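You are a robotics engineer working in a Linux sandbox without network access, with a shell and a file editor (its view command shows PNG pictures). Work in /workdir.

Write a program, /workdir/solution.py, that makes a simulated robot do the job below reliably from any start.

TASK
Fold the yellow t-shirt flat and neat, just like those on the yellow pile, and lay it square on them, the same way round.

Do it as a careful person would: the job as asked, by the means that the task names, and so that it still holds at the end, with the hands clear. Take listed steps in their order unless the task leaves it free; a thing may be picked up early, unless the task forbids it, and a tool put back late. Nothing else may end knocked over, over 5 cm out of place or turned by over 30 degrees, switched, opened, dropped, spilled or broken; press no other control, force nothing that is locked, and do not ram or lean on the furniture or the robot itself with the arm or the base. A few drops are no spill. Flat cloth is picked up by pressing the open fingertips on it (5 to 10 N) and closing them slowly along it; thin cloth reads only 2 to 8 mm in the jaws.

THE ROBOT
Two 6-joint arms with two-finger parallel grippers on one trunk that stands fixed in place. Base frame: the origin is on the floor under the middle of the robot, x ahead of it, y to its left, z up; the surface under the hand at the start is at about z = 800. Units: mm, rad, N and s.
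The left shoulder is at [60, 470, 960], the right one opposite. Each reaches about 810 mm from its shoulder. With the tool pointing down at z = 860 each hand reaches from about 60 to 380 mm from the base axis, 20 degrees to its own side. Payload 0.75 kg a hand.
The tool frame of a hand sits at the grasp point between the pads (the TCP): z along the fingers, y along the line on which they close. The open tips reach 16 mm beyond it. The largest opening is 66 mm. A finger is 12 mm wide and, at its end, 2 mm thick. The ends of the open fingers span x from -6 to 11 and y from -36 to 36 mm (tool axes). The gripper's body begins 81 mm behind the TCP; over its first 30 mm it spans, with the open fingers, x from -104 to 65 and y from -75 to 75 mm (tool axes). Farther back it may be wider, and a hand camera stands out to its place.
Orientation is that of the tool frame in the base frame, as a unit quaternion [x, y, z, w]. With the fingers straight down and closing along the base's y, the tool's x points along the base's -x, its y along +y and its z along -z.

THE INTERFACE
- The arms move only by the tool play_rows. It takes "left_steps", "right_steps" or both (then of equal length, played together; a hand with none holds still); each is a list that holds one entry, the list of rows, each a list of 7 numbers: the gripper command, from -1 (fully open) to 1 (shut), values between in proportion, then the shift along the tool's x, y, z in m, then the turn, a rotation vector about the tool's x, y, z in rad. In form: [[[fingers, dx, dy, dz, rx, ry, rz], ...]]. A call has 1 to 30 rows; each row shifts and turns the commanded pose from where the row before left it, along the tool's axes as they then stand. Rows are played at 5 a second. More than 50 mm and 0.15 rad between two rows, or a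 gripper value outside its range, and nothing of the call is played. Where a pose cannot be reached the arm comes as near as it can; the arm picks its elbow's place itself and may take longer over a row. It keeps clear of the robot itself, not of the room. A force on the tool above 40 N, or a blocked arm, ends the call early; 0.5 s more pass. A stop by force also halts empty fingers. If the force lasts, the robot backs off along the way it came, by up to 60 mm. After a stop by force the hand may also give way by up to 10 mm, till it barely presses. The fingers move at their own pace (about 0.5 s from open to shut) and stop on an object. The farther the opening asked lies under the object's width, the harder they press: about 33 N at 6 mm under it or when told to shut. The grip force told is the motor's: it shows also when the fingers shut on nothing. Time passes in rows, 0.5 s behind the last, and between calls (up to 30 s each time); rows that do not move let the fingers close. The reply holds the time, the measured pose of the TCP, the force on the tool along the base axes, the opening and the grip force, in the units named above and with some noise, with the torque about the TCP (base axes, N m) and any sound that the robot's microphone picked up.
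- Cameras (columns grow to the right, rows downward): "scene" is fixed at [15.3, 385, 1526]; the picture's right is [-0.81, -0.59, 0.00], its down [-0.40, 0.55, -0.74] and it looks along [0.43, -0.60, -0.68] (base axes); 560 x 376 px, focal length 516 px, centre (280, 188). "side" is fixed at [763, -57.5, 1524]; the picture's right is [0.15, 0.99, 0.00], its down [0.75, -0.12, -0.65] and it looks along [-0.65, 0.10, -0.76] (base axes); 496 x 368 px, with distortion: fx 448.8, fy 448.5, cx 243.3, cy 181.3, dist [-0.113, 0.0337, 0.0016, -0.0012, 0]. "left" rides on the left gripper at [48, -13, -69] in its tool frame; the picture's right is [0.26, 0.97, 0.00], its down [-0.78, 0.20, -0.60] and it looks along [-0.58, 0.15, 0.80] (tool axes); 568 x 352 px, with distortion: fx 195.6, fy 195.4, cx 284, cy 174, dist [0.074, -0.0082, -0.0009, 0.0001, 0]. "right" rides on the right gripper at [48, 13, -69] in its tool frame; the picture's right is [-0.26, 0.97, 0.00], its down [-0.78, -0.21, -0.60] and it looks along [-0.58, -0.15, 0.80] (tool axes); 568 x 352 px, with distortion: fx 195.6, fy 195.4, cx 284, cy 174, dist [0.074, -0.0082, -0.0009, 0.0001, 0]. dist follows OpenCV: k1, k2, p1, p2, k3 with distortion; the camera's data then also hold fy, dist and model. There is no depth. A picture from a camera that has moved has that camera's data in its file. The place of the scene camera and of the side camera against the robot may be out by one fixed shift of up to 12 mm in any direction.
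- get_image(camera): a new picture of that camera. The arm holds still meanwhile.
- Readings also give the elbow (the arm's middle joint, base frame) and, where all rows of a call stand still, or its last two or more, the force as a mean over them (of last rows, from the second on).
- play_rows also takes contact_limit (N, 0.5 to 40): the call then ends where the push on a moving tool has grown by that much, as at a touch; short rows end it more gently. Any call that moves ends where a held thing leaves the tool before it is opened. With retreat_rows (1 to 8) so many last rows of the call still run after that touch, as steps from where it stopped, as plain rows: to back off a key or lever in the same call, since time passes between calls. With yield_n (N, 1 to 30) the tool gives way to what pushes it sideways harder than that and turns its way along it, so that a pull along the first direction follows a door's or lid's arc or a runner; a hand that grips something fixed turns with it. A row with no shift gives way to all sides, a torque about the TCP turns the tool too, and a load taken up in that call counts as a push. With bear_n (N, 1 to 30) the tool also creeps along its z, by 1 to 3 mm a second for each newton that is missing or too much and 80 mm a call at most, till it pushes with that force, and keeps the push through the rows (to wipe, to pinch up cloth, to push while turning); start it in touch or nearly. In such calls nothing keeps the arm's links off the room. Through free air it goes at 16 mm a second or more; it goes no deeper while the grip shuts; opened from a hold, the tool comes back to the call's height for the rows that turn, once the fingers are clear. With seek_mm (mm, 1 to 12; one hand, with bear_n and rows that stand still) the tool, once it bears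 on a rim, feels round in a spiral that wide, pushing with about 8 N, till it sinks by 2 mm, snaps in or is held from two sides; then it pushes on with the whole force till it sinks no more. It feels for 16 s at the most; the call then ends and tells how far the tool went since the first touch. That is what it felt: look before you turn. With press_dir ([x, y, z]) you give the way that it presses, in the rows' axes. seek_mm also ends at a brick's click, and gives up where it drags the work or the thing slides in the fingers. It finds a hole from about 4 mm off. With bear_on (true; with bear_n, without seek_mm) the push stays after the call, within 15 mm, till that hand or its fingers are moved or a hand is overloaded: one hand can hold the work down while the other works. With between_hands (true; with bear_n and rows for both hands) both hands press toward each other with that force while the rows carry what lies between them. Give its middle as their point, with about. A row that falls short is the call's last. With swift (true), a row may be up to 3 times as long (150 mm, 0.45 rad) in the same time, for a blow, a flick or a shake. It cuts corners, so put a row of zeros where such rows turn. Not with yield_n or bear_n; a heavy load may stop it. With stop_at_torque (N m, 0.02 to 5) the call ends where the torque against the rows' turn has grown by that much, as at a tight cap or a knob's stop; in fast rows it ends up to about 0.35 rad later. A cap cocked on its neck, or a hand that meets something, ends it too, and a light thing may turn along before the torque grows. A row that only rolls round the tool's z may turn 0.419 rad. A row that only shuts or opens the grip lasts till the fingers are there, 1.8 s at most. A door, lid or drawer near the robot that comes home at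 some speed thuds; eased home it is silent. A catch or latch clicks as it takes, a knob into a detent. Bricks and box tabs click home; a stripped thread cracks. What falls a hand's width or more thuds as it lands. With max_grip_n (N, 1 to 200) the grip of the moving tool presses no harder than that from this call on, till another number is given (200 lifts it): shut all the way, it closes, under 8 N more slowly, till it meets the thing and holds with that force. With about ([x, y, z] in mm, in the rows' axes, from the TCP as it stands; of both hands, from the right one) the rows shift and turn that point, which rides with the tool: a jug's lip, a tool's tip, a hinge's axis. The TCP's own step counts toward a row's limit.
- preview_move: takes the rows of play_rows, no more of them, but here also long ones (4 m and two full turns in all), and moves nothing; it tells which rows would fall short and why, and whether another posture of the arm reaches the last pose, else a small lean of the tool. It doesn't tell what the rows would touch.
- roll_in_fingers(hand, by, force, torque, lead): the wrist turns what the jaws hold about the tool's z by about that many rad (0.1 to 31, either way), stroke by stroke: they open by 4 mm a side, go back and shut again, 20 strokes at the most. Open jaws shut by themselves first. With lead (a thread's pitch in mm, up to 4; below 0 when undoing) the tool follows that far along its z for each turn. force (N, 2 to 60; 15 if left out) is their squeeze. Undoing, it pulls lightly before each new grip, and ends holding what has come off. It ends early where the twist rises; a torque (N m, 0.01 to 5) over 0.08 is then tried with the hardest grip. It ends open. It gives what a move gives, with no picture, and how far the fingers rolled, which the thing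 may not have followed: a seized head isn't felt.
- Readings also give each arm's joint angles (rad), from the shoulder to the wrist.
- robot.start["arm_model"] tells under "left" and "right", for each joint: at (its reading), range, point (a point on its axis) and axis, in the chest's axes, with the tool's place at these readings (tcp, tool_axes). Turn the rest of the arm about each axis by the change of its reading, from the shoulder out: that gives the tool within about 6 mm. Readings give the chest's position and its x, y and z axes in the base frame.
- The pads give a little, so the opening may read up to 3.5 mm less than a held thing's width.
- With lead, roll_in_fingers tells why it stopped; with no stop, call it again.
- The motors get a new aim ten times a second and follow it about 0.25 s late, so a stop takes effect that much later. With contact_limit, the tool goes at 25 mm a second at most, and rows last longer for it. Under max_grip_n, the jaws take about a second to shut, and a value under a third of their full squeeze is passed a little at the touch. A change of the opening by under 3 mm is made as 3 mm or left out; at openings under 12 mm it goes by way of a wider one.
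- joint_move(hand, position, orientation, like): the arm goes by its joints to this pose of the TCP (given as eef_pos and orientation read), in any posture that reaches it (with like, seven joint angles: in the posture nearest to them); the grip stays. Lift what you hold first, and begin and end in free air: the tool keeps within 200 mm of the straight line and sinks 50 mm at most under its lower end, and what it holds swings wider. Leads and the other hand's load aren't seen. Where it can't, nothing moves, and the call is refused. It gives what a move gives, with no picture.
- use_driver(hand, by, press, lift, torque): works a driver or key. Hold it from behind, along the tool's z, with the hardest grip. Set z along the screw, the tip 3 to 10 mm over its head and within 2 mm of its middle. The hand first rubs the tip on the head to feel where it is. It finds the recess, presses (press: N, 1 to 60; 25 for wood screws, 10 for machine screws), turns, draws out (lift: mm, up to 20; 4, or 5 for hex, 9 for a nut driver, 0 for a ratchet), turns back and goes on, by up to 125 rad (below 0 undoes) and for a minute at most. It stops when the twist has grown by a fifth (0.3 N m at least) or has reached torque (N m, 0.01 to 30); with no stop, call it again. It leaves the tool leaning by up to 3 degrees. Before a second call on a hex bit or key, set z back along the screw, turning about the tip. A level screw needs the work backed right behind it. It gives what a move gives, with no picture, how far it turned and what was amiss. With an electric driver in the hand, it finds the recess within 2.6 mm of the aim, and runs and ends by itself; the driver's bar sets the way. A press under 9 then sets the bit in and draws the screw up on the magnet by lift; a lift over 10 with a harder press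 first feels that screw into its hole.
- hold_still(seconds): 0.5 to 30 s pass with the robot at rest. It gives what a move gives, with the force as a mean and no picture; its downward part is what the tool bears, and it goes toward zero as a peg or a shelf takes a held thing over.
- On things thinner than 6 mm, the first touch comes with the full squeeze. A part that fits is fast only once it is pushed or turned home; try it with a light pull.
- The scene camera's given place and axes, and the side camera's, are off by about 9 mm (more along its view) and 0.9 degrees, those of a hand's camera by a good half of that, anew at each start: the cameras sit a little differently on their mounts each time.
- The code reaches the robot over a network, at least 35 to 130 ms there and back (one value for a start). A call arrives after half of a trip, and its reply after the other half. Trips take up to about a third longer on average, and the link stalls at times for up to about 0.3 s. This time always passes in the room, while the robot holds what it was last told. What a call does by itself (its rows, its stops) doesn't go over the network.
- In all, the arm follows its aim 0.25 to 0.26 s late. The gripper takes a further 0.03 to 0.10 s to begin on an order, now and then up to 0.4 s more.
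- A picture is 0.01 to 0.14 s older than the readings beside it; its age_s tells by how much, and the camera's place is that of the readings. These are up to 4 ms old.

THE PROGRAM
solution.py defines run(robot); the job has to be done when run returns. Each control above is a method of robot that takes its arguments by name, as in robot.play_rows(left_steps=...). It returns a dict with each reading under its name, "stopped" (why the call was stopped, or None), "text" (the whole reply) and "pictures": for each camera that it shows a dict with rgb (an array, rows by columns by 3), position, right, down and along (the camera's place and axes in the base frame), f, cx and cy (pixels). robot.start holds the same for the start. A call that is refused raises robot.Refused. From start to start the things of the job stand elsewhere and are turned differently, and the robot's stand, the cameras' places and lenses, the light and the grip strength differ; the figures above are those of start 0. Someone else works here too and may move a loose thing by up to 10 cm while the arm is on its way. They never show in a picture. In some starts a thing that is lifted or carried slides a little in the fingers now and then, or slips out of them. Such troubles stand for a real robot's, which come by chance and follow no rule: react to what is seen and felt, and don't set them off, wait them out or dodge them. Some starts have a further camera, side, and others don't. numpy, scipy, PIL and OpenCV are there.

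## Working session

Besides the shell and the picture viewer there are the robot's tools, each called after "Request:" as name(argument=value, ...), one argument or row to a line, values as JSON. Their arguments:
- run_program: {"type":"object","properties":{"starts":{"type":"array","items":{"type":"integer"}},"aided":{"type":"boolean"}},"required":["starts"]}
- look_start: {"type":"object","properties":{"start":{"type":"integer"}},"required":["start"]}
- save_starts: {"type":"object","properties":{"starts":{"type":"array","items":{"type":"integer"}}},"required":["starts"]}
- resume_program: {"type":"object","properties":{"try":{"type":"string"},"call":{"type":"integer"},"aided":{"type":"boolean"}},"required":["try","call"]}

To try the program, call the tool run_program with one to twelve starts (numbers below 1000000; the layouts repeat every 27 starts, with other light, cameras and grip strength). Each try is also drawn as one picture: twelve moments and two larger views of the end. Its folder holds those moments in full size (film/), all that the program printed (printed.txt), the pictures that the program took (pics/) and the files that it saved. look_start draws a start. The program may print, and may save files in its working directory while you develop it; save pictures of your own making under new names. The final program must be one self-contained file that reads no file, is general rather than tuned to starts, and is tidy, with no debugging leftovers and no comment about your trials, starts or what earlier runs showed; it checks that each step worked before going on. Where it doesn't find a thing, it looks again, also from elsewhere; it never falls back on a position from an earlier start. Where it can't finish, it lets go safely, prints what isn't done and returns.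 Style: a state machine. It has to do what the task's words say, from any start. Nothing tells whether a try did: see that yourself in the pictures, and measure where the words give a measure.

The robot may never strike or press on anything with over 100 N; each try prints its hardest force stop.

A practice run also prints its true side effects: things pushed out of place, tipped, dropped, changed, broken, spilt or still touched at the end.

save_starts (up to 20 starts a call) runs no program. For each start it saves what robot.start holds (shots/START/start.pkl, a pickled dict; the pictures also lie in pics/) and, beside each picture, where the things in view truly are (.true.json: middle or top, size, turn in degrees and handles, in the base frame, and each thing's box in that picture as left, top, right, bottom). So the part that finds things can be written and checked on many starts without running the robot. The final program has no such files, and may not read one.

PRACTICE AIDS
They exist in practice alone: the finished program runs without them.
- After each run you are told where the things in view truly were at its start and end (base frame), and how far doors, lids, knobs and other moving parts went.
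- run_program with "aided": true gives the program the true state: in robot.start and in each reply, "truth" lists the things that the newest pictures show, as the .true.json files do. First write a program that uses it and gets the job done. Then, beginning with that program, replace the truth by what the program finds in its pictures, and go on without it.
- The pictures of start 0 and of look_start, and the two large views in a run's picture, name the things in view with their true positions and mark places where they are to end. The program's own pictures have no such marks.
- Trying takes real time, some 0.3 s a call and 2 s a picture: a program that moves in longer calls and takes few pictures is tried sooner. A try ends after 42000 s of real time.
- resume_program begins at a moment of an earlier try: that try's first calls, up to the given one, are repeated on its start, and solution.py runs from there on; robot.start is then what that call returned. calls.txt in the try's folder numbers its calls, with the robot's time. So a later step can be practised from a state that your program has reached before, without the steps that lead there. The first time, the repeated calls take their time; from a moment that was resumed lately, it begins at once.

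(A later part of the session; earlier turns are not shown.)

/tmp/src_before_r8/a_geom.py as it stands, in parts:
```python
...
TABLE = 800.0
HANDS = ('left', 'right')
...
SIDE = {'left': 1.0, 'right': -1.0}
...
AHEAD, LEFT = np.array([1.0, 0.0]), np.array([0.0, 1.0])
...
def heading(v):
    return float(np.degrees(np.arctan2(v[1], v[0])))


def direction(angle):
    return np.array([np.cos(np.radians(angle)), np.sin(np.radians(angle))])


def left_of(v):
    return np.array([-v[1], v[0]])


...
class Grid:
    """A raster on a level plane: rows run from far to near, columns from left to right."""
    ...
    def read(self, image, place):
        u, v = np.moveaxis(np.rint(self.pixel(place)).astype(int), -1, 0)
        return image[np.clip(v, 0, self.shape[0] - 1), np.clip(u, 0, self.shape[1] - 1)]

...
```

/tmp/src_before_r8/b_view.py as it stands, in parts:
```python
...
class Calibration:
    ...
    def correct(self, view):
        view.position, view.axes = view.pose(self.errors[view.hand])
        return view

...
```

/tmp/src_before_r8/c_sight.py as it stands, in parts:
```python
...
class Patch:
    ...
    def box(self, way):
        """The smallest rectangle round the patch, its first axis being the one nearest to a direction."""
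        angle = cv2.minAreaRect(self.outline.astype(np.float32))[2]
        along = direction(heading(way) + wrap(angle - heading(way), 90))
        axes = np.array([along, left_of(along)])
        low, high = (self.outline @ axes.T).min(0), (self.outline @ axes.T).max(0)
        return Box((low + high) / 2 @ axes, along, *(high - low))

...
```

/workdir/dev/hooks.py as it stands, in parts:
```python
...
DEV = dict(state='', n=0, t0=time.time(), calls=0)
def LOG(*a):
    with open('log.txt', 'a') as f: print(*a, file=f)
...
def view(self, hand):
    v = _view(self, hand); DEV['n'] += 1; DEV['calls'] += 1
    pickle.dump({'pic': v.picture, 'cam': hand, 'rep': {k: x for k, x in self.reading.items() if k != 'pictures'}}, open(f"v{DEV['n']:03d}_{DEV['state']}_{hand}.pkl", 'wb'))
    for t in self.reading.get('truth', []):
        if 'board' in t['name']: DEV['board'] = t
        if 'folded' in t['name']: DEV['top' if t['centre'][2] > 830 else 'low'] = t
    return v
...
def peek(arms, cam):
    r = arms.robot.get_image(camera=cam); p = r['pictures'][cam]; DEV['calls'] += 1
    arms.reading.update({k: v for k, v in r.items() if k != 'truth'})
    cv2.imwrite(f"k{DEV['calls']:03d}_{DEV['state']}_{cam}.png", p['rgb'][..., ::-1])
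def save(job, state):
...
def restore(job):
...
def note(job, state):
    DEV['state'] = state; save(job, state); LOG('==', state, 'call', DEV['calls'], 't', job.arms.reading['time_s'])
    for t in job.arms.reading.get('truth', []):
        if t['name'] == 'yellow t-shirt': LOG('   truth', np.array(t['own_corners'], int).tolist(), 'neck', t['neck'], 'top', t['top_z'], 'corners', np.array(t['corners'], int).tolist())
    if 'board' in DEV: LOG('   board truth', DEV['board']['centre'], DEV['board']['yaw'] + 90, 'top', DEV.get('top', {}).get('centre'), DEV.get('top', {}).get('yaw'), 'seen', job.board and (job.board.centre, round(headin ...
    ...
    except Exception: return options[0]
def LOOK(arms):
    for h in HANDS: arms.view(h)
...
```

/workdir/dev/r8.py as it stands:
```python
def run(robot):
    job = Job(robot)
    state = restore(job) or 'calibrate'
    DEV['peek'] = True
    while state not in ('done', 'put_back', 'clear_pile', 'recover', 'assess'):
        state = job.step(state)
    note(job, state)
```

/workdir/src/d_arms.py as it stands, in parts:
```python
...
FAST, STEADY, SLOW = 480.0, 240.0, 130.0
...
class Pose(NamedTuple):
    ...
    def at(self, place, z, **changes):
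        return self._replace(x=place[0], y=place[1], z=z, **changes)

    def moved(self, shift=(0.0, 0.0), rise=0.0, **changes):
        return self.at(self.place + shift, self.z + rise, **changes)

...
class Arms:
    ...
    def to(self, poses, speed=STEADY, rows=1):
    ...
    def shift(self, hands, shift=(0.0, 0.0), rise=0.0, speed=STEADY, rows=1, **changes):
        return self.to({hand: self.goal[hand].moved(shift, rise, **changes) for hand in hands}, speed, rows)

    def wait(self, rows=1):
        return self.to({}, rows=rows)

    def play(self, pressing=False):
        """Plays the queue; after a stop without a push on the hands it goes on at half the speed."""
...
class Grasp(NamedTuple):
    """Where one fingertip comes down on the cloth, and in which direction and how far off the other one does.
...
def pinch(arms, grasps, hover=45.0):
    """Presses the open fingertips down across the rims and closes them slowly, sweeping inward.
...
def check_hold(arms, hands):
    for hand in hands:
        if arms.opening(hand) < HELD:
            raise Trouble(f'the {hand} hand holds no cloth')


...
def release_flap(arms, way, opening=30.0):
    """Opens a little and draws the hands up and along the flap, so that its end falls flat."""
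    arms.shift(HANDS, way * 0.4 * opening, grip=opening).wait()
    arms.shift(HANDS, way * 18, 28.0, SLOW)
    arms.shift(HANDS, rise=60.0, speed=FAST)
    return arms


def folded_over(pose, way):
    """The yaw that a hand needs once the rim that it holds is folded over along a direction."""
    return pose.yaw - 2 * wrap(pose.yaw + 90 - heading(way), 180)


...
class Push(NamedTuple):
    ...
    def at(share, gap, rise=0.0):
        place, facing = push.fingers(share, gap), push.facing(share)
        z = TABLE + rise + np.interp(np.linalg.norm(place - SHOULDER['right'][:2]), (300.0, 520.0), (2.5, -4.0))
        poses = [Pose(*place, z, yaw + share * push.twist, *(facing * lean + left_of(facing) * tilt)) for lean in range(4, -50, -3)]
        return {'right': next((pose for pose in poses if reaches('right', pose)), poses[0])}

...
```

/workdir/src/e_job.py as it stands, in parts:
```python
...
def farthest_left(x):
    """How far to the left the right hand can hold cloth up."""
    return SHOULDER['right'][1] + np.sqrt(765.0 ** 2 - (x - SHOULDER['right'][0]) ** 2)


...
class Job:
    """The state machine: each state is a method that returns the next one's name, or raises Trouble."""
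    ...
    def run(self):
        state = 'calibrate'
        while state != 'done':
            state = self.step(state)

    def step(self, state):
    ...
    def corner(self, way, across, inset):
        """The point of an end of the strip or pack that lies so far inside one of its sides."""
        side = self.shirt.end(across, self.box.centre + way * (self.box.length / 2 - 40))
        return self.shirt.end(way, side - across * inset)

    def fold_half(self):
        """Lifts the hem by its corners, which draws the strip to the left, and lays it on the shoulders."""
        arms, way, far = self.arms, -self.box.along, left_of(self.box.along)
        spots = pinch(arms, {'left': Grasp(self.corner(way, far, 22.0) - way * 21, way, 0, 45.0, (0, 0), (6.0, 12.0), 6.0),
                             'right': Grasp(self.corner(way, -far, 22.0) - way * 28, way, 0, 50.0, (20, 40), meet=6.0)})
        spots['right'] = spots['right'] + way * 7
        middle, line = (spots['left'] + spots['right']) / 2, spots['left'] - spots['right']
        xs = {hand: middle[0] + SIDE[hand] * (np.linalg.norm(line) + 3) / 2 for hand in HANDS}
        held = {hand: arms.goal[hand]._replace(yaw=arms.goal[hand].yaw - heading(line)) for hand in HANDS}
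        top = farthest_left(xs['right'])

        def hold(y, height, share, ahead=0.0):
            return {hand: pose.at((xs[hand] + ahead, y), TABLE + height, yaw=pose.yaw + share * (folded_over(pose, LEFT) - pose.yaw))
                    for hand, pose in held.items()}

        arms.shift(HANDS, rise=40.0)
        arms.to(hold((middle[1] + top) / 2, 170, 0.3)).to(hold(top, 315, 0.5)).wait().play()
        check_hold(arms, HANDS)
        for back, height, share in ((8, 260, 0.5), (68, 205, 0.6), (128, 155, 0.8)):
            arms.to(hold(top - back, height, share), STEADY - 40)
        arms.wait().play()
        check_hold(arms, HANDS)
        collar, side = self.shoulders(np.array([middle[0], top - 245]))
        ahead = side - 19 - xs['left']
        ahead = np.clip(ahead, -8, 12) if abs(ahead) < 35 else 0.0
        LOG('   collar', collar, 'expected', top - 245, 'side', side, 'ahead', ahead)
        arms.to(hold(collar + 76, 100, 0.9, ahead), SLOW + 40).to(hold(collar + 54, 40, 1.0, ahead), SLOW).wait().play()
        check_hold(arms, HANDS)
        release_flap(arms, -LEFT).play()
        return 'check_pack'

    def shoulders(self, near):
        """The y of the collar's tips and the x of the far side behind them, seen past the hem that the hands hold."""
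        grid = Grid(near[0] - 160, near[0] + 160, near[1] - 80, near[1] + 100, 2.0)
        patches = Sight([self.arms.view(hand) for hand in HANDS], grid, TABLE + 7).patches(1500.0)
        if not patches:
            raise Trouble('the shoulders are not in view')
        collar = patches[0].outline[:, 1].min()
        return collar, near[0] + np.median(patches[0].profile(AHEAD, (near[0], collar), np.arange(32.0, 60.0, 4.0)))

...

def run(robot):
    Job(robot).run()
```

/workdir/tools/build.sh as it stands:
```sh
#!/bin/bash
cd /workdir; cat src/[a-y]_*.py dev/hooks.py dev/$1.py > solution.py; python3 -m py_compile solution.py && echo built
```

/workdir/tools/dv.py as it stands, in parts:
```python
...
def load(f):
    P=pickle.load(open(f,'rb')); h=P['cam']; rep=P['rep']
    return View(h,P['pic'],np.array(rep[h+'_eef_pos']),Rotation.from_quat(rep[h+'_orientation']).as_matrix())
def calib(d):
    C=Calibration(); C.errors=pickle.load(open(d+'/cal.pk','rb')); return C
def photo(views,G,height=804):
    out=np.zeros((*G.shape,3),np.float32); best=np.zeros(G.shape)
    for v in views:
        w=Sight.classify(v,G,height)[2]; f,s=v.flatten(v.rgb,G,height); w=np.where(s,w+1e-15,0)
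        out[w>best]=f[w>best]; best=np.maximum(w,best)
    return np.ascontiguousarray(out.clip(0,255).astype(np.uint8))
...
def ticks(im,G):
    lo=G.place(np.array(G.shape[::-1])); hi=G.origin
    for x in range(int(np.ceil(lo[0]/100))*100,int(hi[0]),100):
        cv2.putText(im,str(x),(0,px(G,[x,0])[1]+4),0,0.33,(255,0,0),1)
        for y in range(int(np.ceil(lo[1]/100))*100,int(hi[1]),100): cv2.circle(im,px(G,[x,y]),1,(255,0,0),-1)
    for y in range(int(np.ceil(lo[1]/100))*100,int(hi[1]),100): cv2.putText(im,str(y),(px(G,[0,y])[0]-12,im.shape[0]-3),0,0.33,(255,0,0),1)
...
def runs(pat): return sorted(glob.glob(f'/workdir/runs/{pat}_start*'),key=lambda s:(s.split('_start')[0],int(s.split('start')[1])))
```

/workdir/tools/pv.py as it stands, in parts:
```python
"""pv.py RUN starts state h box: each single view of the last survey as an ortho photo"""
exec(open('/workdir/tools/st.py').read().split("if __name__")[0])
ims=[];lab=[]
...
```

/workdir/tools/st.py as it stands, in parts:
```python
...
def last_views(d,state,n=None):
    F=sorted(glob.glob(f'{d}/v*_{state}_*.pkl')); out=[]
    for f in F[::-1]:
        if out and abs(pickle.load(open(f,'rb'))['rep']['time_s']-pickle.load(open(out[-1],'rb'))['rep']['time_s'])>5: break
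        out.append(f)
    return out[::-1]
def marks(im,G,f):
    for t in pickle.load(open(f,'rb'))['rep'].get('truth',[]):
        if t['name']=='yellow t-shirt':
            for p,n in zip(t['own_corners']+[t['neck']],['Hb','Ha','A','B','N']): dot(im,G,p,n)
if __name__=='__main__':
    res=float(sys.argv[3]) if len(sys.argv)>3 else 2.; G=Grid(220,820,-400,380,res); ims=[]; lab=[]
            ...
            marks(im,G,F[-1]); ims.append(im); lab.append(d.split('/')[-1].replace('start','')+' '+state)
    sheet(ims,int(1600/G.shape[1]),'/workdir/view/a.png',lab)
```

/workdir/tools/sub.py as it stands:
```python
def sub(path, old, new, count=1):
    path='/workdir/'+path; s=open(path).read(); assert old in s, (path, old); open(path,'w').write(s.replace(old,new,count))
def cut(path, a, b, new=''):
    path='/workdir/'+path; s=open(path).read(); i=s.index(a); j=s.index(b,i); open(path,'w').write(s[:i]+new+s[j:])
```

```bash
cd /workdir; mkdir -p dev/queue; python3 - <<'E'
exec(open('/workdir/tools/sub.py').read())
sub('dev/hooks.py',"def LOOK(arms):","""def PAR(name, default):
    if 'par' not in DEV:
        import glob, json, shutil
        DEV['par'] = {}
        for f in sorted(glob.glob('/workdir/dev/queue/*.json')):
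            if 'runs' not in os.getcwd(): break
            try: os.rename(f, 'par.json')
            except OSError: continue
            DEV['par'] = json.load(open('par.json')); print('PAR', DEV['par']); LOG('PAR', DEV['par']); break
    return DEV['par'].get(name, default)
def LOOK(arms):""")
sub('dev/hooks.py',"""    cv2.imwrite(f"k{""","""    for t in r.get('truth', []):
        if t['name'] == 'yellow t-shirt': LOG('      peek truth', np.array(t['own_corners'], int).tolist(), 'neck', t['neck'], 'top', t['top_z'])
    cv2.imwrite(f"k{""")
J='src/e_job.py'
cut(J,"    def fold_half(self):","    def shoulders(",'''    def fold_half(self):
        """Lifts the hem by its corners, which draws the strip to the left, and lays it on the shoulders."""
        arms, way, far = self.arms, -self.box.along, left_of(self.box.along)
        bite = PAR('bite', (18.0, 19.0))
        spots = pinch(arms, {'left': Grasp(self.corner(way, far, 22.0) - way * bite[0], way, 0, 45.0, (0, 0), (6.0, 12.0), 6.0),
                             'right': Grasp(self.corner(way, -far, 22.0) - way * bite[1], way, 0, 45.0, (20, 40), meet=6.0)})
        middle, line = (spots['left'] + spots['right']) / 2, spots['left'] - spots['right']
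        xs = {hand: middle[0] + SIDE[hand] * (np.linalg.norm(line) + 3) / 2 for hand in HANDS}
        held = {hand: arms.goal[hand]._replace(yaw=arms.goal[hand].yaw - heading(line)) for hand in HANDS}
        top = farthest_left(xs['right'])
        lead = PAR('lead', 12.0)

        def hold(y, height, share, ahead=0.0):
            way = direction(90 + 180 * share)
            return {hand: pose.at((xs[hand] + ahead, y - (hand == 'left') * lead * way[1]), TABLE + height - (hand == 'left') * lead * abs(way[0]),
                                  yaw=pose.yaw + share * (folded_over(pose, LEFT) - pose.yaw))
                    for hand, pose in held.items()}

        arms.shift(HANDS, rise=40.0)
        arms.to(hold((middle[1] + top) / 2, 170, 0.3)).to(hold(top, PAR('high', 315), 0.5)).wait().play()
        check_hold(arms, HANDS)
        for back, height, share in PAR('path', ((0, 255, 0.5), (70, 180, 0.6), (130, 125, 0.8))):
            arms.to(hold(top - back, height, share), STEADY - 40)
        arms.wait().play()
        check_hold(arms, HANDS)
        collar, side = self.shoulders(np.array([middle[0], top - 252]))
        ahead = side - 19 - xs['left']
        ahead = np.clip(ahead, -8, 12) * PAR('steer', 1.0) if abs(ahead) < 35 else 0.0
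        LOG('   collar', collar, 'expected', top - 252, 'side', side, 'ahead', ahead)
        (a, b), (c, d) = PAR('end', ((72, 85), (34, 52)))
        arms.to(hold(collar + a, b, 0.9, ahead), SLOW + 40).to(hold(collar + c, d, 1.0, ahead), SLOW).wait().play()
        check_hold(arms, HANDS)
        if PAR('look', 0): LOOK(arms)
        release_flap(arms, -LEFT).play()
        return 'check_pack'

''')
open('dev/r8.py','w').write('''def run(robot):
    job = Job(robot)
    state = restore(job) or 'calibrate'
    DEV['peek'] = True
    stop = ['done', 'put_back', 'clear_pile', 'recover', 'assess', PAR('stop', '')]
    while state not in stop:
        state = job.step(state)
    note(job, state)
''')
E
cat > tools/q.py <<'E'
import sys,json,time,glob,os
for f in glob.glob('/workdir/dev/queue/*'): os.remove(f)
for i,a in enumerate(sys.argv[1:]): json.dump(eval('dict(%s)'%a),open('/workdir/dev/queue/%02d.json'%i,'w'))
E
python3 tools/q.py "stop='fetch_pile',look=1" "stop='fetch_pile',lead=0,look=1,steer=0,end=((74,85),(38,54))"; tools/build.sh r8
```

```text
built
```

Request:
resume_program(
  try="runs/027_start86",
  call=109,
  aided=true,
)

```text
start 86: the program ran to its end; ended at 161 s after 20 calls; force stops 0; side effects: none; picture: runs/029_start86/film.png
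truly, at the start (base frame, mm): yellow t-shirt middle [454.0, -85.0, 832.0], its own corners (two of the hem, then the upper outer ends) [[442.0, -25.0, 801.0], [481.0, -82.0, 801.0], [429.0, -188.0, 804.0], [414.0, -107.0, 801.0]], the middle of its top edge [419.0, -94.0, 859.0], 18% lying open
truly, at the end (base frame, mm): yellow t-shirt middle [421.0, 123.0, 812.0], its own corners (two of the hem, then the upper outer ends) [[351.0, 7.0, 805.0], [472.0, 0.0, 815.0], [368.0, 83.0, 805.0], [456.0, 107.0, 814.0]], the middle of its top edge [430.0, 4.0, 802.0], 28% lying open; unstapled canvas middle [420.0, 500.0, 810.0], turned 90.0 degrees
truly, parts that move: staple gun lever turns from 0 (shut) to 22 (open) degrees: -0 at the start, -0 to -0 on the way, -0 at the end; hair dryer switch turns from -12 (shut) to 12 (open) degrees: -12 at the start, -12 to -12 on the way, -12 at the end
restored /workdir/runs/028_start86/s109_fold_half.pk 0.4
PAR {'stop': 'fetch_pile', 'look': 1}
157 fold_half | 161 check_pack |
```

Request:
resume_program(
  try="runs/027_start86",
  call=109,
  aided=true,
)

```text
start 86: the program ran to its end; ended at 162 s after 20 calls; force stops 0; side effects: none; picture: runs/030_start86/film.png
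truly, at the start (base frame, mm): yellow t-shirt middle [454.0, -85.0, 832.0], its own corners (two of the hem, then the upper outer ends) [[442.0, -25.0, 801.0], [481.0, -82.0, 801.0], [429.0, -188.0, 804.0], [414.0, -107.0, 801.0]], the middle of its top edge [419.0, -94.0, 859.0], 18% lying open
truly, at the end (base frame, mm): yellow t-shirt middle [432.0, 123.0, 812.0], its own corners (two of the hem, then the upper outer ends) [[357.0, 6.0, 804.0], [489.0, -11.0, 815.0], [382.0, 86.0, 805.0], [470.0, 110.0, 817.0]], the middle of its top edge [444.0, 6.0, 802.0], 28% lying open; unstapled canvas middle [420.0, 500.0, 810.0], turned 90.0 degrees
truly, parts that move: staple gun lever turns from 0 (shut) to 22 (open) degrees: -0 at the start, -0 to -0 on the way, -0 at the end; hair dryer switch turns from -12 (shut) to 12 (open) degrees: -12 at the start, -12 to -12 on the way, -12 at the end
restored /workdir/runs/029_start86/s109_fold_half.pk 0.0
PAR {'stop': 'fetch_pile', 'lead': 0, 'look': 1, 'steer': 0, 'end': [[74, 85], [38, 54]]}
157 fold_half | 161 check_pack |
```

```bash
cd /workdir; for r in 029 030; do cat runs/${r}_start86/log.txt | cut -c1-200; done
```

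```text
restored /workdir/runs/028_start86/s109_fold_half.pk 0.399999999999892
PAR {'stop': 'fetch_pile', 'look': 1}
== fold_half call 109 t 142.0
   truth [[394, 154, 813], [473, 152, 809], [382, -231, 807], [468, -206, 819]] neck [445.0, -308.0, 802.0] top 825.0 corners [[335, 162, 806], [334, -295, 804], [539, -305, 807], [536, 156, 805]]
  #110 rows=7 t=144.1 dt=2.1 wall=5
      l [522, 154, 847, 0, 0, -6] err=[ 1.1 -0.1  6.7] F=[ 1.1 -1.   1.6] open=44.6
      r [354, 163, 852, 30, 36, 21] err=[ 0.6 -1.1  2.6] F=[-0.4 -4.2  0.1] open=45.2   
  #111 rows=3 t=145.3 dt=1.2 wall=13
      l [520, 156, 794, 0, 0, -6] err=[ 2.8 -0.5  8.3] F=[0.5 0.8 8.2] open=44.8
      r [352, 160, 799, 30, 36, 21] err=[1.7 2.1 7.6] F=[0.8 1.6 0.8] open=45.2   
  #112 rows=10 t=147.9 dt=2.6 wall=69
      l [520, 140, 792, 0, 0, -12] err=[ 5.4 -2.  11.2] F=[ 2.3  1.2 13.4] open=3.2
      r [359, 142, 789, 30, 36, 21] err=[-0.2  9.5 13.7] F=[ 2.7  8.9 10.3] open=3.6   
  #113 rows=11 t=150.8 dt=2.9 wall=133
      l [522, 235, 1103, 0, 4, -14] err=[-0.2  1.6  2.9] F=[-6.6  1.6 -4. ] open=2.8
      r [356, 235, 1115, 0, 53, 62] err=[-0.6  0.7  3.3] F=[-0.9 -6.6 -0.6] open=3.2   
      peek truth [[386, 232, 1123], [476, 251, 1122], [369, 84, 806], [457, 106, 818]] neck [430.0, 3.0, 802.0] top 1127.0
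  #115 rows=11 t=153.6 dt=2.8 wall=205
      l [522, 115, 918, -1, 0, -12] err=[1.2 0.1 3.3] F=[-5.2  3.9 -0.5] open=2.8
      r [356, 105, 925, -19, 36, 21] err=[-0.6  2.1  4.1] F=[2.1 6.3 0.1] open=3.2   
      peek truth [[377, 89, 922], [480, 121, 944], [369, 84, 806], [456, 109, 818]] neck [430.0, 4.0, 802.0] top 944.0
   collar -18.76417814630929 expected -16.76417814630929 side 529.0 ahead -8.0
  #119 rows=5 t=155.4 dt=1.8 wall=258
      l [514, 27, 852, -2, 3, -15] err=[1.5 0.7 4.2] F=[-5.6  5.5 -0.1] open=2.8
      r [348, 15, 852, -32, 36, 21] err=[-0.1  3.4  3.7] F=[ 1.2  4.8 -1.1] open=3.2   
      peek truth [[366, 11, 830], [474, 27, 876], [368, 83, 805], [458, 105, 815]] neck [430.0, 4.0, 802.0] top 876.0
  #123 rows=5 t=157.1 dt=1.7 wall=310
      l [514, -3, 940, -2, 11, -23] err=[2.  1.1 4.5] F=[ 6.3 -5.2  1.7] open=29.8
      r [348, -15, 940, -32, 36, 21] err=[-1.7 -0.3  2.1] F=[ 0.5  0.2 -1.3] open=30.2   
== check_pack call 123 t 157.1
   truth [[351, 7, 805], [472, 0, 815], [368, 83, 805], [456, 107, 814]] neck [430.0, 4.0, 802.0] top 847.0 corners [[324, 229, 817], [318, 0, 816], [536, 14, 825], [522, 225, 812]]
  #124 rows=6 t=158.9 dt=1.8 wall=320
      l [262, 135, 1165, 0, 2, -3] err=[-0.3  0.8  1.4] F=[ 0.6 -0.3 -2.7] open=65.8
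      r [262, -135, 1165, 0, 2, 3] err=[-1.4 -2.1  4.3] F=[-2.6 -4.4 -4.1] open=66.0   
  #127 rows=8 t=161.3 dt=2.4 wall=333
      l [382, 200, 1115, -90, 4, -3] err=[-0.   0.7  1.8] F=[ 0.5 -0.2  2.5] open=65.8
      r [382, -200, 1115, 90, 4, 3] err=[ 1.3 -0.9  4.5] F=[-0.4  0.   0.5] open=66.0   
   square [422.  109.6] [  1.9 247.4 226.3  89.9]
== fetch_pile call 129 t 161.3
   truth [[351, 7, 805], [472, 0, 815], [368, 83, 805], [456, 107, 814]] neck [430.0, 4.0, 802.0] top 847.0 corners [[324, 229, 817], [318, 0, 816], [536, 14, 825], [522, 225, 812]]
restored /workdir/runs/029_start86/s109_fold_half.pk 0.0
PAR {'stop': 'fetch_pile', 'lead': 0, 'look': 1, 'steer': 0, 'end': [[74, 85], [38, 54]]}
== fold_half call 109 t 142.0
   truth [[394, 154, 813], [473, 152, 809], [382, -231, 807], [468, -206, 819]] neck [445.0, -308.0, 802.0] top 825.0 corners [[335, 162, 806], [334, -295, 804], [539, -305, 807], [536, 156, 805]]
  #110 rows=7 t=144.1 dt=2.1 wall=13
      l [522, 154, 847, 0, 0, -6] err=[ 1.  -0.1  6.1] F=[ 1.1 -1.1  1.6] open=44.6
      r [354, 163, 852, 30, 36, 21] err=[1.1 0.7 7.5] F=[1.4 2.2 0.9] open=45.2   
  #111 rows=3 t=145.2 dt=1.1 wall=28
      l [520, 156, 794, 0, 0, -6] err=[ 1.9 -1.5  8.3] F=[-0.2  0.6  9.6] open=44.8
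      r [352, 160, 799, 30, 36, 21] err=[2.  2.6 8. ] F=[0.8 1.4 0.8] open=45.2   
  #112 rows=10 t=147.8 dt=2.6 wall=93
      l [520, 140, 792, 0, 0, -12] err=[ 5.  -0.8 10.6] F=[ 2.2  1.4 13.3] open=4.0
      r [359, 142, 789, 30, 36, 21] err=[-0.1  9.1 13.7] F=[ 2.8  9.  10.3] open=3.4   
  #113 rows=11 t=150.7 dt=2.9 wall=159
      l [522, 235, 1115, 0, 7, -16] err=[0.2 2.  0.1] F=[-5.6  1.2 -3.8] open=4.0
      r [356, 235, 1115, 0, 53, 62] err=[-0.1  0.6  4. ] F=[-0.7 -5.2 -0.1] open=3.2   
      peek truth [[385, 230, 1125], [476, 246, 1132], [382, 86, 806], [469, 108, 819]] neck [444.0, 6.0, 802.0] top 1136.0
  #115 rows=11 t=153.6 dt=2.9 wall=234
      l [522, 105, 925, -1, 0, -12] err=[ 1.7 -0.6  4.1] F=[-3.   2.4  0.1] open=4.0
      r [356, 105, 925, -19, 36, 21] err=[-1.1  2.3  4.6] F=[2.1 6.3 0.2] open=3.2   
      peek truth [[373, 86, 924], [482, 109, 954], [382, 86, 806], [469, 111, 818]] neck [443.0, 6.0, 802.0] top 955.0
   collar -18.76417814630929 expected -16.76417814630929 side 543.0 ahead 0.0
  #119 rows=5 t=155.4 dt=1.8 wall=286
      l [522, 19, 854, -2, 6, -18] err=[1.9 1.  5.2] F=[-5.6  5.5 -0.1] open=4.0
      r [356, 19, 854, -32, 36, 21] err=[-0.1  3.3  3.6] F=[ 1.3  4.8 -1.1] open=3.2   
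      peek truth [[373, 10, 835], [485, 19, 881], [382, 86, 805], [471, 108, 817]] neck [444.0, 6.0, 802.0] top 881.0
  #123 rows=5 t=157.2 dt=1.8 wall=332
      l [522, -11, 942, -2, 13, -25] err=[1.8 0.4 5.3] F=[ 2.2 -1.4 -1. ] open=30.0
      r [356, -11, 942, -32, 36, 21] err=[-1.2 -0.9  2.6] F=[ 0.6  0.3 -1.8] open=30.2   
== check_pack call 123 t 157.2
   truth [[357, 6, 804], [489, -11, 815], [382, 86, 805], [470, 110, 817]] neck [444.0, 6.0, 802.0] top 848.0 corners [[337, 227, 820], [323, 3, 814], [541, 8, 816], [534, 206, 815]]
  #124 rows=6 t=159.0 dt=1.8 wall=337
      l [262, 135, 1165, 0, 2, -3] err=[-0.3  1.   1.5] F=[ 0.8 -0.6 -2.4] open=66.0
      r [262, -135, 1165, 0, 2, 3] err=[-0.8 -1.5  4.1] F=[-2.5 -4.4 -4.1] open=66.0   
  #127 rows=8 t=161.4 dt=2.4 wall=346
      l [382, 200, 1115, -90, 4, -3] err=[-0.7  0.8  4.1] F=[0.1 0.2 2.4] open=66.0
      r [382, -200, 1115, 90, 4, 3] err=[ 2.  -0.9  3.7] F=[0.7 0.9 1.6] open=66.0   
   square [435.6 108.5] [ -1.2 242.8 228.8  88.7]
== fetch_pile call 129 t 161.4
   truth [[357, 6, 804], [489, -11, 815], [382, 86, 805], [470, 110, 817]] neck [444.0, 6.0, 802.0] top 848.0 corners [[337, 227, 820], [323, 3, 814], [541, 8, 816], [534, 206, 815]]
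```

```bash
cd /workdir; export OMP_NUM_THREADS=1; cat > tools/ex.py <<'E'
"""ex.py RUNS: peeks (cropped), last wrist views and pack of resumed half folds"""
exec(open('/workdir/tools/st.py').read().split("if __name__")[0])
import glob
rows=[]
for R in sys.argv[1].split(','):
  for d in runs(R):
    row=[]
    for f in sorted(glob.glob(d+'/k*fold_half*'))[:3]:
        im=cv2.imread(f)[130:350,170:390]; row.append(cv2.resize(im,(330,330),interpolation=cv2.INTER_CUBIC))
    F=last_views(d,'check_pack'); C=calib(d)
    V=[C.correct(load(f)) for f in F]; G=Grid(280,610,-60,270,1.0); im=photo(V,G,815); ticks(im,G); marks(im,G,F[-1]); row.append(im[:330,:330])
    im=pickle.load(open(F[2],'rb'))['pic']['rgb'][...,::-1].astype(np.uint8)[0:180,190:370]; row.append(cv2.resize(im,(330,330),interpolation=cv2.INTER_CUBIC))
    r=np.hstack(row).copy(); cv2.putText(r,R,(4,18),0,.7,(0,0,255),2); rows.append(r)
cv2.imwrite('/workdir/view/a.png',np.vstack(rows))
E
python3 tools/ex.py 028,029,030
```

```text
(no output)
```

View /workdir/view/a.png

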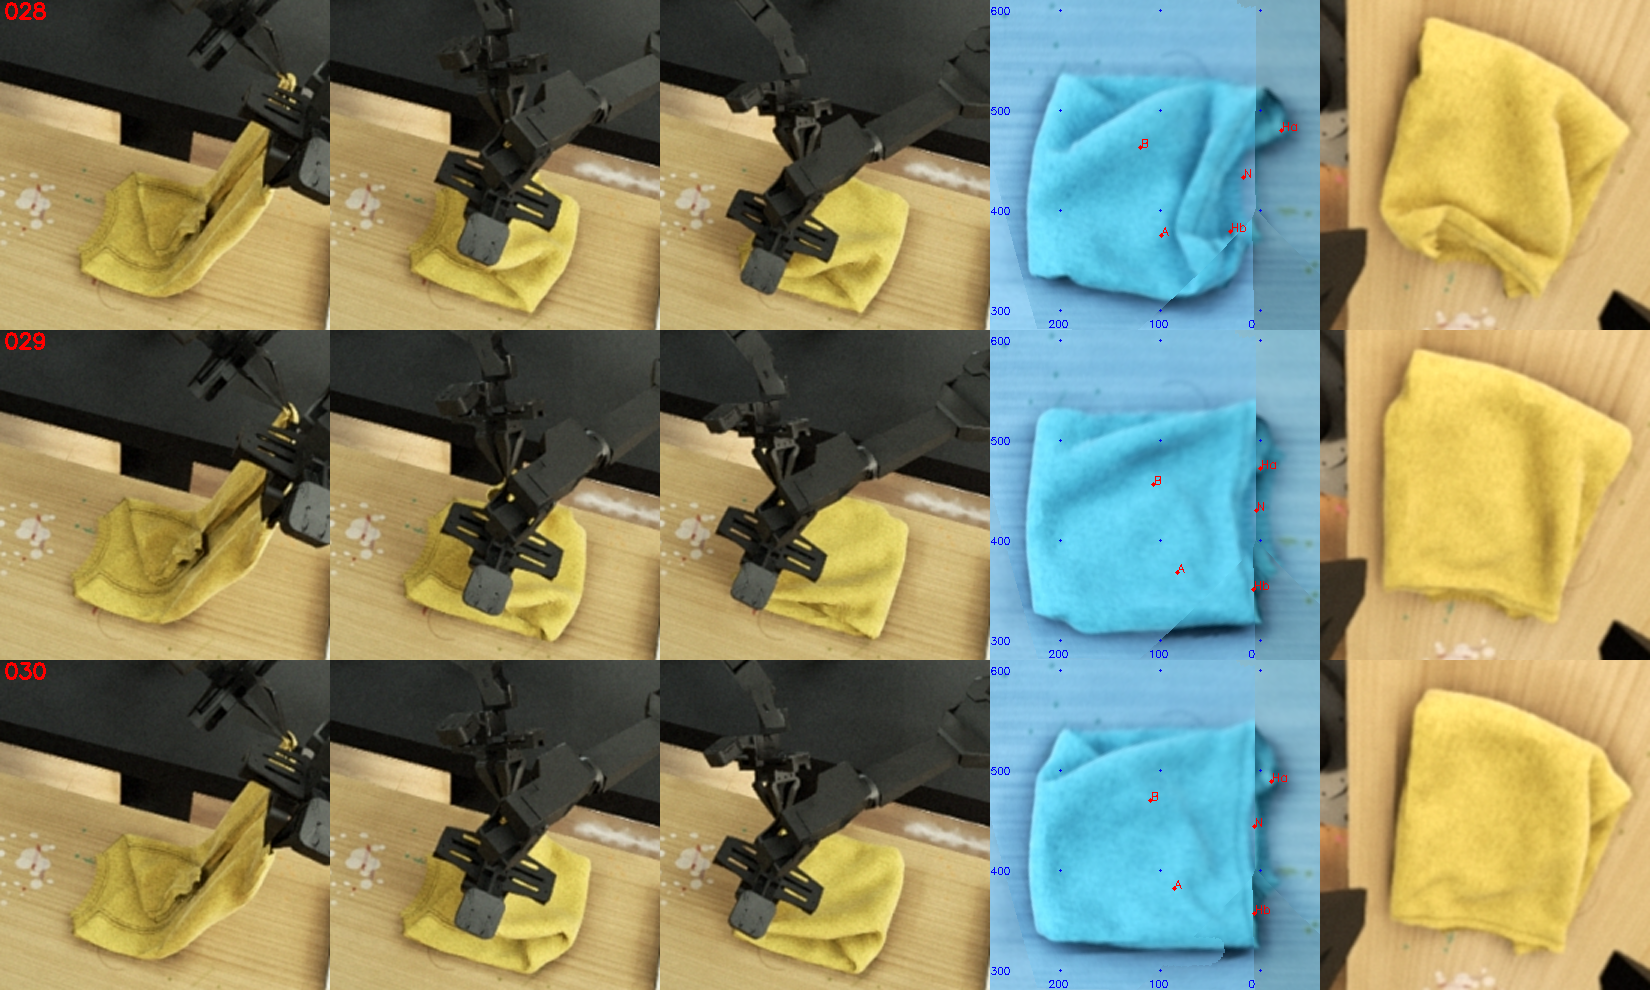

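```bash
cd /workdir; export OMP_NUM_THREADS=1; python3 - <<'E'
exec(open('/workdir/tools/sub.py').read())
J='src/e_job.py'
cut(J,"        lead = PAR('lead', 12.0)","    def shoulders(",'''
        def hold(y, height, share, lag=0.0, ahead=0.0):
            poses = {hand: pose.at((xs[hand] + ahead, y), TABLE + height, yaw=pose.yaw + share * (folded_over(pose, LEFT) - pose.yaw))
                     for hand, pose in held.items()}
            forward, upward = direction(180 * share)
            return {**poses, 'left': poses['left'].moved(-LEFT * lag * forward, -lag * upward)}

        arms.shift(HANDS, rise=40.0)
        arms.to(hold((middle[1] + top) / 2, 170, 0.3)).to(hold(top, 315, 0.5)).wait().play()
        check_hold(arms, HANDS)
        for back, height, share in ((4, 260, 0.5), (70, 190, 0.6), (130, 135, 0.8)):
            arms.to(hold(top - back, height, share, PAR('lag', 16.0)), STEADY - 40)
        arms.wait().play()
        check_hold(arms, HANDS)
        collar, side = self.shoulders(np.array([middle[0], top - 252]))
        ahead = side - 21 - xs['left']
        ahead = np.clip(ahead, -10, 10) if abs(ahead) < 35 else 0.0
        LOG('   collar', collar, 'expected', top - 252, 'side', side, 'ahead', ahead)
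        arms.to(hold(collar + 74, 85, 0.9, 14.0, ahead), SLOW + 40).to(hold(collar + 38, 52, 1.0, 10.0, ahead), SLOW).wait().play()
        check_hold(arms, HANDS)
        release_flap(arms, -LEFT).play()
        return 'check_pack'

''')
sub(J,"        bite = PAR('bite', (18.0, 19.0))\n","")
sub(J,"way * bite[0]","way * 18")
sub(J,"way * bite[1]","way * 19")
sub('dev/hooks.py',"def LOOK(arms):\n    for h in HANDS: arms.view(h)","def LOOK(arms):\n    for h in HANDS: arms.view(h)")
E
sed -n '/def stack/,/def inspect/p' src/e_job.py; python3 tools/q.py; tools/build.sh r8;python3 tools/dry.py dev/d3.py | tail -3
```

```text
    def stack(self):
        """Lifts the folded shirt by the corners of its open end and lays it on the pile, face up."""
        arms, pack, pile = self.arms, self.box, self.pile
        far = left_of(pack.along)
        end = self.corner(pack.along, far, 38.0) - pack.along * 46
        near = self.shirt.end(-far, end - far * 100) + far * 40
        pull = 26.0
        spots = pinch(arms, {'left': Grasp(near, -far, -90, 60.0, (0, 0), (8.0, 21.0), -7.0)})
        arms.to({'left': arms.goal['left'].moved(rise=24.0).leaning(far * 46)}).shift(['left'], -far * pull, speed=SLOW / 2).play()
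        spots.update(pinch(arms, {'right': Grasp(end, pack.along, 0, 62.0, (0, 20), (8.0, 21.0), -7.0)}))
        spots = {'left': spots['left'] + far * (5 - pull), 'right': spots['right']}
        middle, line = (spots['left'] + spots['right']) / 2, spots['left'] - spots['right']
        hang = pack.length / 2 + (middle - pack.centre) @ pack.along
        fold = pile.point(3 - pack.length / 2, -(middle - pack.centre) @ far - 8)
        twist = wrap(heading(left_of(pile.along)) - heading(line))
        held = dict(arms.goal)

        def hold(place, z, turned, flipped, ahead=0.0, height=0.0):
            across = direction(heading(line) + twist * turned)
            poses = {hand: held[hand].at(place + SIDE[hand] * across * (np.linalg.norm(line) / 2 + 2) + pile.along * ahead * (hang + LEAD[hand]),
                                         z + height * (hang + LEAD[hand]), yaw=held[hand].yaw + twist * turned) for hand in HANDS}
            return {'left': poses['left']._replace(yaw=poses['left'].yaw + 180 * flipped).leaning(-across * min(40 + 60 * flipped, 62)),
                    'right': poses['right'].moved(rise=20 * max(flipped - 0.5, 0)).leaning(left_of(across) * 66 * (flipped - 0.45))}

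        arms.to({hand: pose.at(pose.place, TABLE + 45) for hand, pose in held.items()})
        arms.to(hold(middle - pack.along * 45, TABLE, 0.1, 0.3, height=0.8))
        arms.to(hold(middle - pack.along * 45, PILE_TOP + 50, 0.3, 0.5, height=1.0))
        arms.to(hold(fold - pile.along * 8, PILE_TOP + 35, 1.0, 0.5, height=1.0), STEADY - 60).wait(2).play()
        check_hold(arms, HANDS)
        LOOK(arms)
        for ahead, height, flipped in LAY:
            arms.to(hold(fold, PILE_TOP, 1.0, flipped, ahead, height), SLOW + 20)
        arms.wait().play()
        check_hold(arms, HANDS)
        away = unit(left_of(pile.along) + 0.25 * pile.along)
        arms.to({'left': arms.goal['left']._replace(grip=24.0), 'right': arms.goal['right'].moved(pile.along * 12, grip=30.0)}).wait()
        arms.to({'left': arms.goal['left'].moved(away * 62, 8.0), 'right': arms.goal['right'].moved(pile.along * 44, 24.0)}, SLOW)
        arms.to({'left': arms.goal['left'].moved(away * 40, 70.0), 'right': arms.goal['right'].moved(rise=70.0).leaning((0, 0))}).play()
        return 'inspect'

    def inspect(self):
built
   board [ 420. -233.    0.]
   board [ 480. -574.    8.]
['pick_up 13 >trail', 'trail 3 >take_tail', 'take_tail 11 >spread', 'spread 7 >assess', 'assess 2 >cross', 'assess 1 >cross', 'cross 5 >spread', 'spread 7 >assess', 'assess 2 >lay_flat', 'lay_flat 16 >assess', 'assess 4 >fold_near', 'fold_near 11 >check_strip', 'check_strip 4 >fold_half', 'fold_half 14 >check_pack', 'check_pack 4 >fetch_pile', 'fetch_pile 27 >stack', 'stack 27 >inspect', 'inspect 9 >clear_pile', 'clear_pile 22 >put_back', 'put_back 12 >assess'] 200.2
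```

Request:
resume_program(
  try="runs/027_start86",
  call=109,
  aided=true,
)

```text
start 86: the program ran to its end; ended at 247 s after 64 calls; force stops 0; side effects: shirt board was pushed out of place; picture: runs/031_start86/film.png
truly, at the start (base frame, mm): yellow t-shirt middle [454.0, -85.0, 832.0], its own corners (two of the hem, then the upper outer ends) [[442.0, -25.0, 801.0], [481.0, -82.0, 801.0], [429.0, -188.0, 804.0], [414.0, -107.0, 801.0]], the middle of its top edge [419.0, -94.0, 859.0], 18% lying open
truly, at the end (base frame, mm): yellow t-shirt middle [389.0, -161.0, 865.0], its own corners (two of the hem, then the upper outer ends) [[480.0, -82.0, 863.0], [536.0, -178.0, 846.0], [401.0, -122.0, 873.0], [356.0, -165.0, 860.0]], the middle of its top edge [493.0, -167.0, 864.0], 28% lying open; folded yellow t-shirt middle [391.0, -169.0, 840.0], turned -83.0 degrees; unstapled canvas middle [420.0, 500.0, 810.0], turned 90.0 degrees; folded yellow t-shirt middle [394.0, -173.0, 819.0], turned -86.0 degrees; shirt board middle [391.0, -176.0, 804.0], turned -85.0 degrees; staple gun lever middle [625.0, 527.0, 937.0], turned to -0.0 degrees (shut 0.0, open 22.0)
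truly, parts that move: staple gun lever turns from 0 (shut) to 22 (open) degrees: -0 at the start, -0 to -0 on the way, -0 at the end; hair dryer switch turns from -12 (shut) to 12 (open) degrees: -12 at the start, -12 to -12 on the way, -12 at the end; sharpener button slides from 0 (shut) to 4 (open) mm: -0 at the start, -0 to -0 on the way, -0 at the end; shavings tray slides from 0 (shut) to 55 (open) mm: 0 at the start, 0 to 0 on the way, 0 at the end
restored /workdir/runs/029_start86/s109_fold_half.pk 0.0
157 fold_half | 162 check_pack | 212 fetch_pile | 238 stack | 247 inspect |
```

```bash
cd /workdir; cat runs/031_start86/log.txt | cut -c1-200 | grep -v '^      [lr] .*open=6' | tail -90
```

```text
restored /workdir/runs/029_start86/s109_fold_half.pk 0.0
== fold_half call 109 t 142.0
   truth [[394, 154, 813], [473, 152, 809], [382, -231, 807], [468, -206, 819]] neck [445.0, -308.0, 802.0] top 825.0 corners [[335, 162, 806], [334, -295, 804], [539, -305, 807], [536, 156, 805]]
  #110 rows=7 t=144.1 dt=2.1 wall=6
      l [522, 154, 847, 0, 0, -6] err=[ 1.  -0.1  6.1] F=[ 1.1 -1.1  1.6] open=44.6
      r [354, 163, 852, 30, 36, 21] err=[1.1 0.7 7.5] F=[1.4 2.2 0.9] open=45.2   
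  #111 rows=3 t=145.3 dt=1.2 wall=18
      l [520, 156, 794, 0, 0, -6] err=[ 2.1 -1.6  8.3] F=[ 0.   0.6 11.5] open=44.8
      r [352, 160, 799, 30, 36, 21] err=[1.6 2.6 7.8] F=[0.8 1.6 0.9] open=45.2   
  #112 rows=10 t=147.8 dt=2.5 wall=84
      l [520, 140, 792, 0, 0, -12] err=[ 5.  -2.2 11.2] F=[ 2.2  0.7 12.6] open=3.2
      r [359, 142, 789, 30, 36, 21] err=[-0.2  9.4 13.7] F=[ 2.8  8.9 10.3] open=3.2   
  #113 rows=11 t=150.6 dt=2.8 wall=144
      l [522, 235, 1115, 0, 7, -16] err=[ 0.4  2.2 -1.5] F=[-5.3  1.1 -3.8] open=3.2
      r [356, 235, 1115, 0, 53, 62] err=[-0.5  0.4  2.4] F=[-1.  -6.5 -0.4] open=3.2   
      peek truth [[385, 230, 1125], [475, 248, 1130], [381, 87, 806], [468, 110, 819]] neck [442.0, 7.0, 802.0] top 1134.0
  #115 rows=11 t=153.5 dt=2.9 wall=213
      l [522, 118, 926, -1, 0, -12] err=[ 0.4 -0.   3.7] F=[-5.1  3.8 -0.7] open=3.2
      r [356, 105, 935, -19, 36, 21] err=[-0.9  2.8  3.9] F=[2.1 6.5 0.4] open=3.0   
      peek truth [[382, 97, 934], [479, 124, 954], [381, 87, 806], [468, 112, 818]] neck [442.0, 7.0, 802.0] top 955.0
   collar -18.76417814630929 expected -16.76417814630929 side 541.0 ahead -1.5755820207292572
  #119 rows=6 t=155.5 dt=2.0 wall=267
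      l [520, 29, 852, -2, 4, -16] err=[ 1.3 -0.2  3.6] F=[ 1.9 -1.   1.4] open=3.2
      r [355, 19, 852, -32, 36, 21] err=[-0.3  3.1  3.4] F=[ 1.2  4.8 -1.1] open=3.0   
      peek truth [[376, 15, 834], [481, 29, 878], [381, 86, 805], [470, 109, 815]] neck [442.0, 7.0, 802.0] top 878.0
  #121 rows=5 t=157.3 dt=1.8 wall=299
      l [520, -1, 940, -2, 11, -23] err=[1.5 0.7 6.6] F=[ 1.5 -0.7 -0.5] open=30.2
      r [355, -11, 940, -32, 36, 21] err=[-1.9 -0.9  2.1] F=[-0.9 -0.7 -2.3] open=30.0   
== check_pack call 121 t 157.3
   truth [[359, 9, 810], [480, -3, 815], [381, 87, 805], [469, 110, 815]] neck [442.0, 7.0, 802.0] top 848.0 corners [[336, 226, 821], [322, 4, 823], [541, 14, 825], [533, 225, 821]]
  #122 rows=6 t=159.1 dt=1.8 wall=303
  #125 rows=8 t=161.6 dt=2.5 wall=311
   square [431.1 112.3] [  0.6 243.9 223.9  91. ]
== fetch_pile call 127 t 161.6
   truth [[359, 9, 810], [480, -3, 815], [381, 87, 805], [469, 110, 815]] neck [442.0, 7.0, 802.0] top 848.0 corners [[336, 226, 821], [322, 4, 823], [541, 14, 825], [533, 225, 821]]
  #128 rows=14 t=165.5 dt=3.9 wall=322
   board [ 524. -576.] 9 goal [ 395. -185.    0.] push [ 90.   8.   6. 350.] [ 410.1 -245.1   17. ]
  #130 rows=10 t=169.5 dt=4.0 wall=333
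  #131 rows=23 t=174.8 dt=5.3 wall=355
  #132 rows=8 t=176.9 dt=2.1 wall=360
   board [ 428.  -237.1] 16 goal [ 395. -185.    0.] push [ 90.  -16.    0.   56.4] [ 419.7 -181.3    0.5]
  #134 rows=10 t=180.7 dt=3.8 wall=370
  #135 rows=12 t=183.7 dt=3.0 wall=380
  #136 rows=9 t=186.1 dt=2.4 wall=386
   board [ 412.  -169.3] 4 goal [ 395. -185.    0.] push [270.    0.    0.   14.3] [ 413.1 -183.6    4.5]
  #138 rows=11 t=190.5 dt=4.4 wall=405
  #139 rows=9 t=192.8 dt=2.3 wall=435
  #140 rows=9 t=195.2 dt=2.4 wall=440
   board [ 412.  -175.6] 4 goal [ 395. -185.    0.] push [180.    0.    6.   18.4] [ 393.9 -178.9    4.5]
  #142 rows=9 t=198.8 dt=3.6 wall=451
  #143 rows=13 t=202.0 dt=3.2 wall=461
  #144 rows=7 t=203.9 dt=1.9 wall=467
   board [ 392.  -178.9] 4 goal [ 395. -185.    0.] push None None
  #146 rows=4 t=206.0 dt=2.1 wall=474
  #148 rows=8 t=208.2 dt=2.2 wall=482
  #150 rows=13 t=211.5 dt=3.3 wall=493
== stack call 151 t 211.5
   truth [[358, 9, 810], [480, -4, 815], [381, 86, 805], [469, 110, 815]] neck [441.0, 5.0, 802.0] top 848.0 corners [[336, 226, 821], [322, 4, 823], [541, 14, 824], [533, 225, 821]]
   board truth [391.0, -176.0, 804.0] 5.0 top [391.0, -169.0, 840.0] -83.0 seen (array([ 392. , -178.9]), 4)
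  #152 rows=7 t=213.8 dt=2.3 wall=501
  #153 rows=3 t=214.9 dt=1.1 wall=514
  #154 rows=10 t=217.5 dt=2.6 wall=589
      l [366, 36, 795, -89, 21, 0] err=[-0.1 -5.1 10.1] F=[-1.5 -1.   6.8] open=7.2   
  #155 rows=6 t=219.3 dt=1.8 wall=640
      peek truth [[348, 16, 814], [473, -6, 814], [375, 84, 806], [465, 107, 815]] neck [436.0, 5.0, 802.0] top 848.0
  #157 rows=6 t=221.1 dt=1.8 wall=688
  #158 rows=3 t=222.3 dt=1.2 wall=719
  #159 rows=10 t=224.8 dt=2.5 wall=790
      peek truth [[347, 18, 813], [488, 21, 818], [374, 83, 806], [462, 107, 820]] neck [447.0, 21.0, 809.0] top 848.0
  #161 rows=28 t=231.1 dt=6.3 wall=1028
      r [272, -271, 1099, -83, -3, 0] err=[0.8 1.3 3. ] F=[1.6 4.2 1.2] open=4.8   
      peek truth [[251, -121, 1096], [248, -242, 1127], [255, -136, 1021], [279, -190, 976]] neck [239.0, -204.0, 1100.0] top 1134.0
  #165 rows=21 t=236.2 dt=5.1 wall=1335
      r [492, -246, 887, -83, -29, -2] err=[0.5 2.4 1.9] F=[-8.  -3.5 -1. ] open=4.8   
      peek truth [[475, -89, 883], [481, -212, 924], [402, -123, 873], [357, -165, 860]] neck [458.0, -177.0, 907.0] top 924.0
  #167 rows=8 t=238.5 dt=2.3 wall=1414
      l [464, 21, 953, -2, 7, -62] err=[0.8 1.3 3. ] F=[ 4.1 -1.9 -1.5] open=23.6
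      r [548, -239, 981, -83, 0, 0] err=[1.3 1.6 3.5] F=[7.6 3.4 2.8] open=29.8   
== inspect call 167 t 238.5
   truth [[480, -82, 863], [536, -178, 846], [401, -122, 873], [356, -165, 860]] neck [493.0, -167.0, 864.0] top 895.0 corners [[274, -71, 871], [313, -280, 862], [541, -228, 834], [479, -38, 850]]
   board truth [391.0, -176.0, 804.0] 5.0 top [391.0, -169.0, 840.0] -83.0 seen (array([ 392. , -178.9]), 4)
  #168 rows=13 t=241.6 dt=3.1 wall=1427
  #170 rows=8 t=243.9 dt=2.3 wall=1436
  #172 rows=13 t=247.1 dt=3.2 wall=1447
   inspect 30 [-48.8 -18.2] 0.059 Box(centre=array([ 388.4, -175.2]), along=array([1. , 0.1]), length=np.float64(234.74394417127766), width=np.float64(211.64377259795046)) Box(centre=array([ 397.1, -1
== clear_pile call 173 t 247.1
   truth [[480, -82, 863], [536, -178, 846], [401, -122, 873], [356, -165, 860]] neck [493.0, -167.0, 864.0] top 895.0 corners [[274, -71, 871], [313, -280, 862], [541, -228, 834], [479, -38, 850]]
   board truth [391.0, -176.0, 804.0] 5.0 top [391.0, -169.0, 840.0] -83.0 seen (array([ 392. , -178.9]), 4)
```

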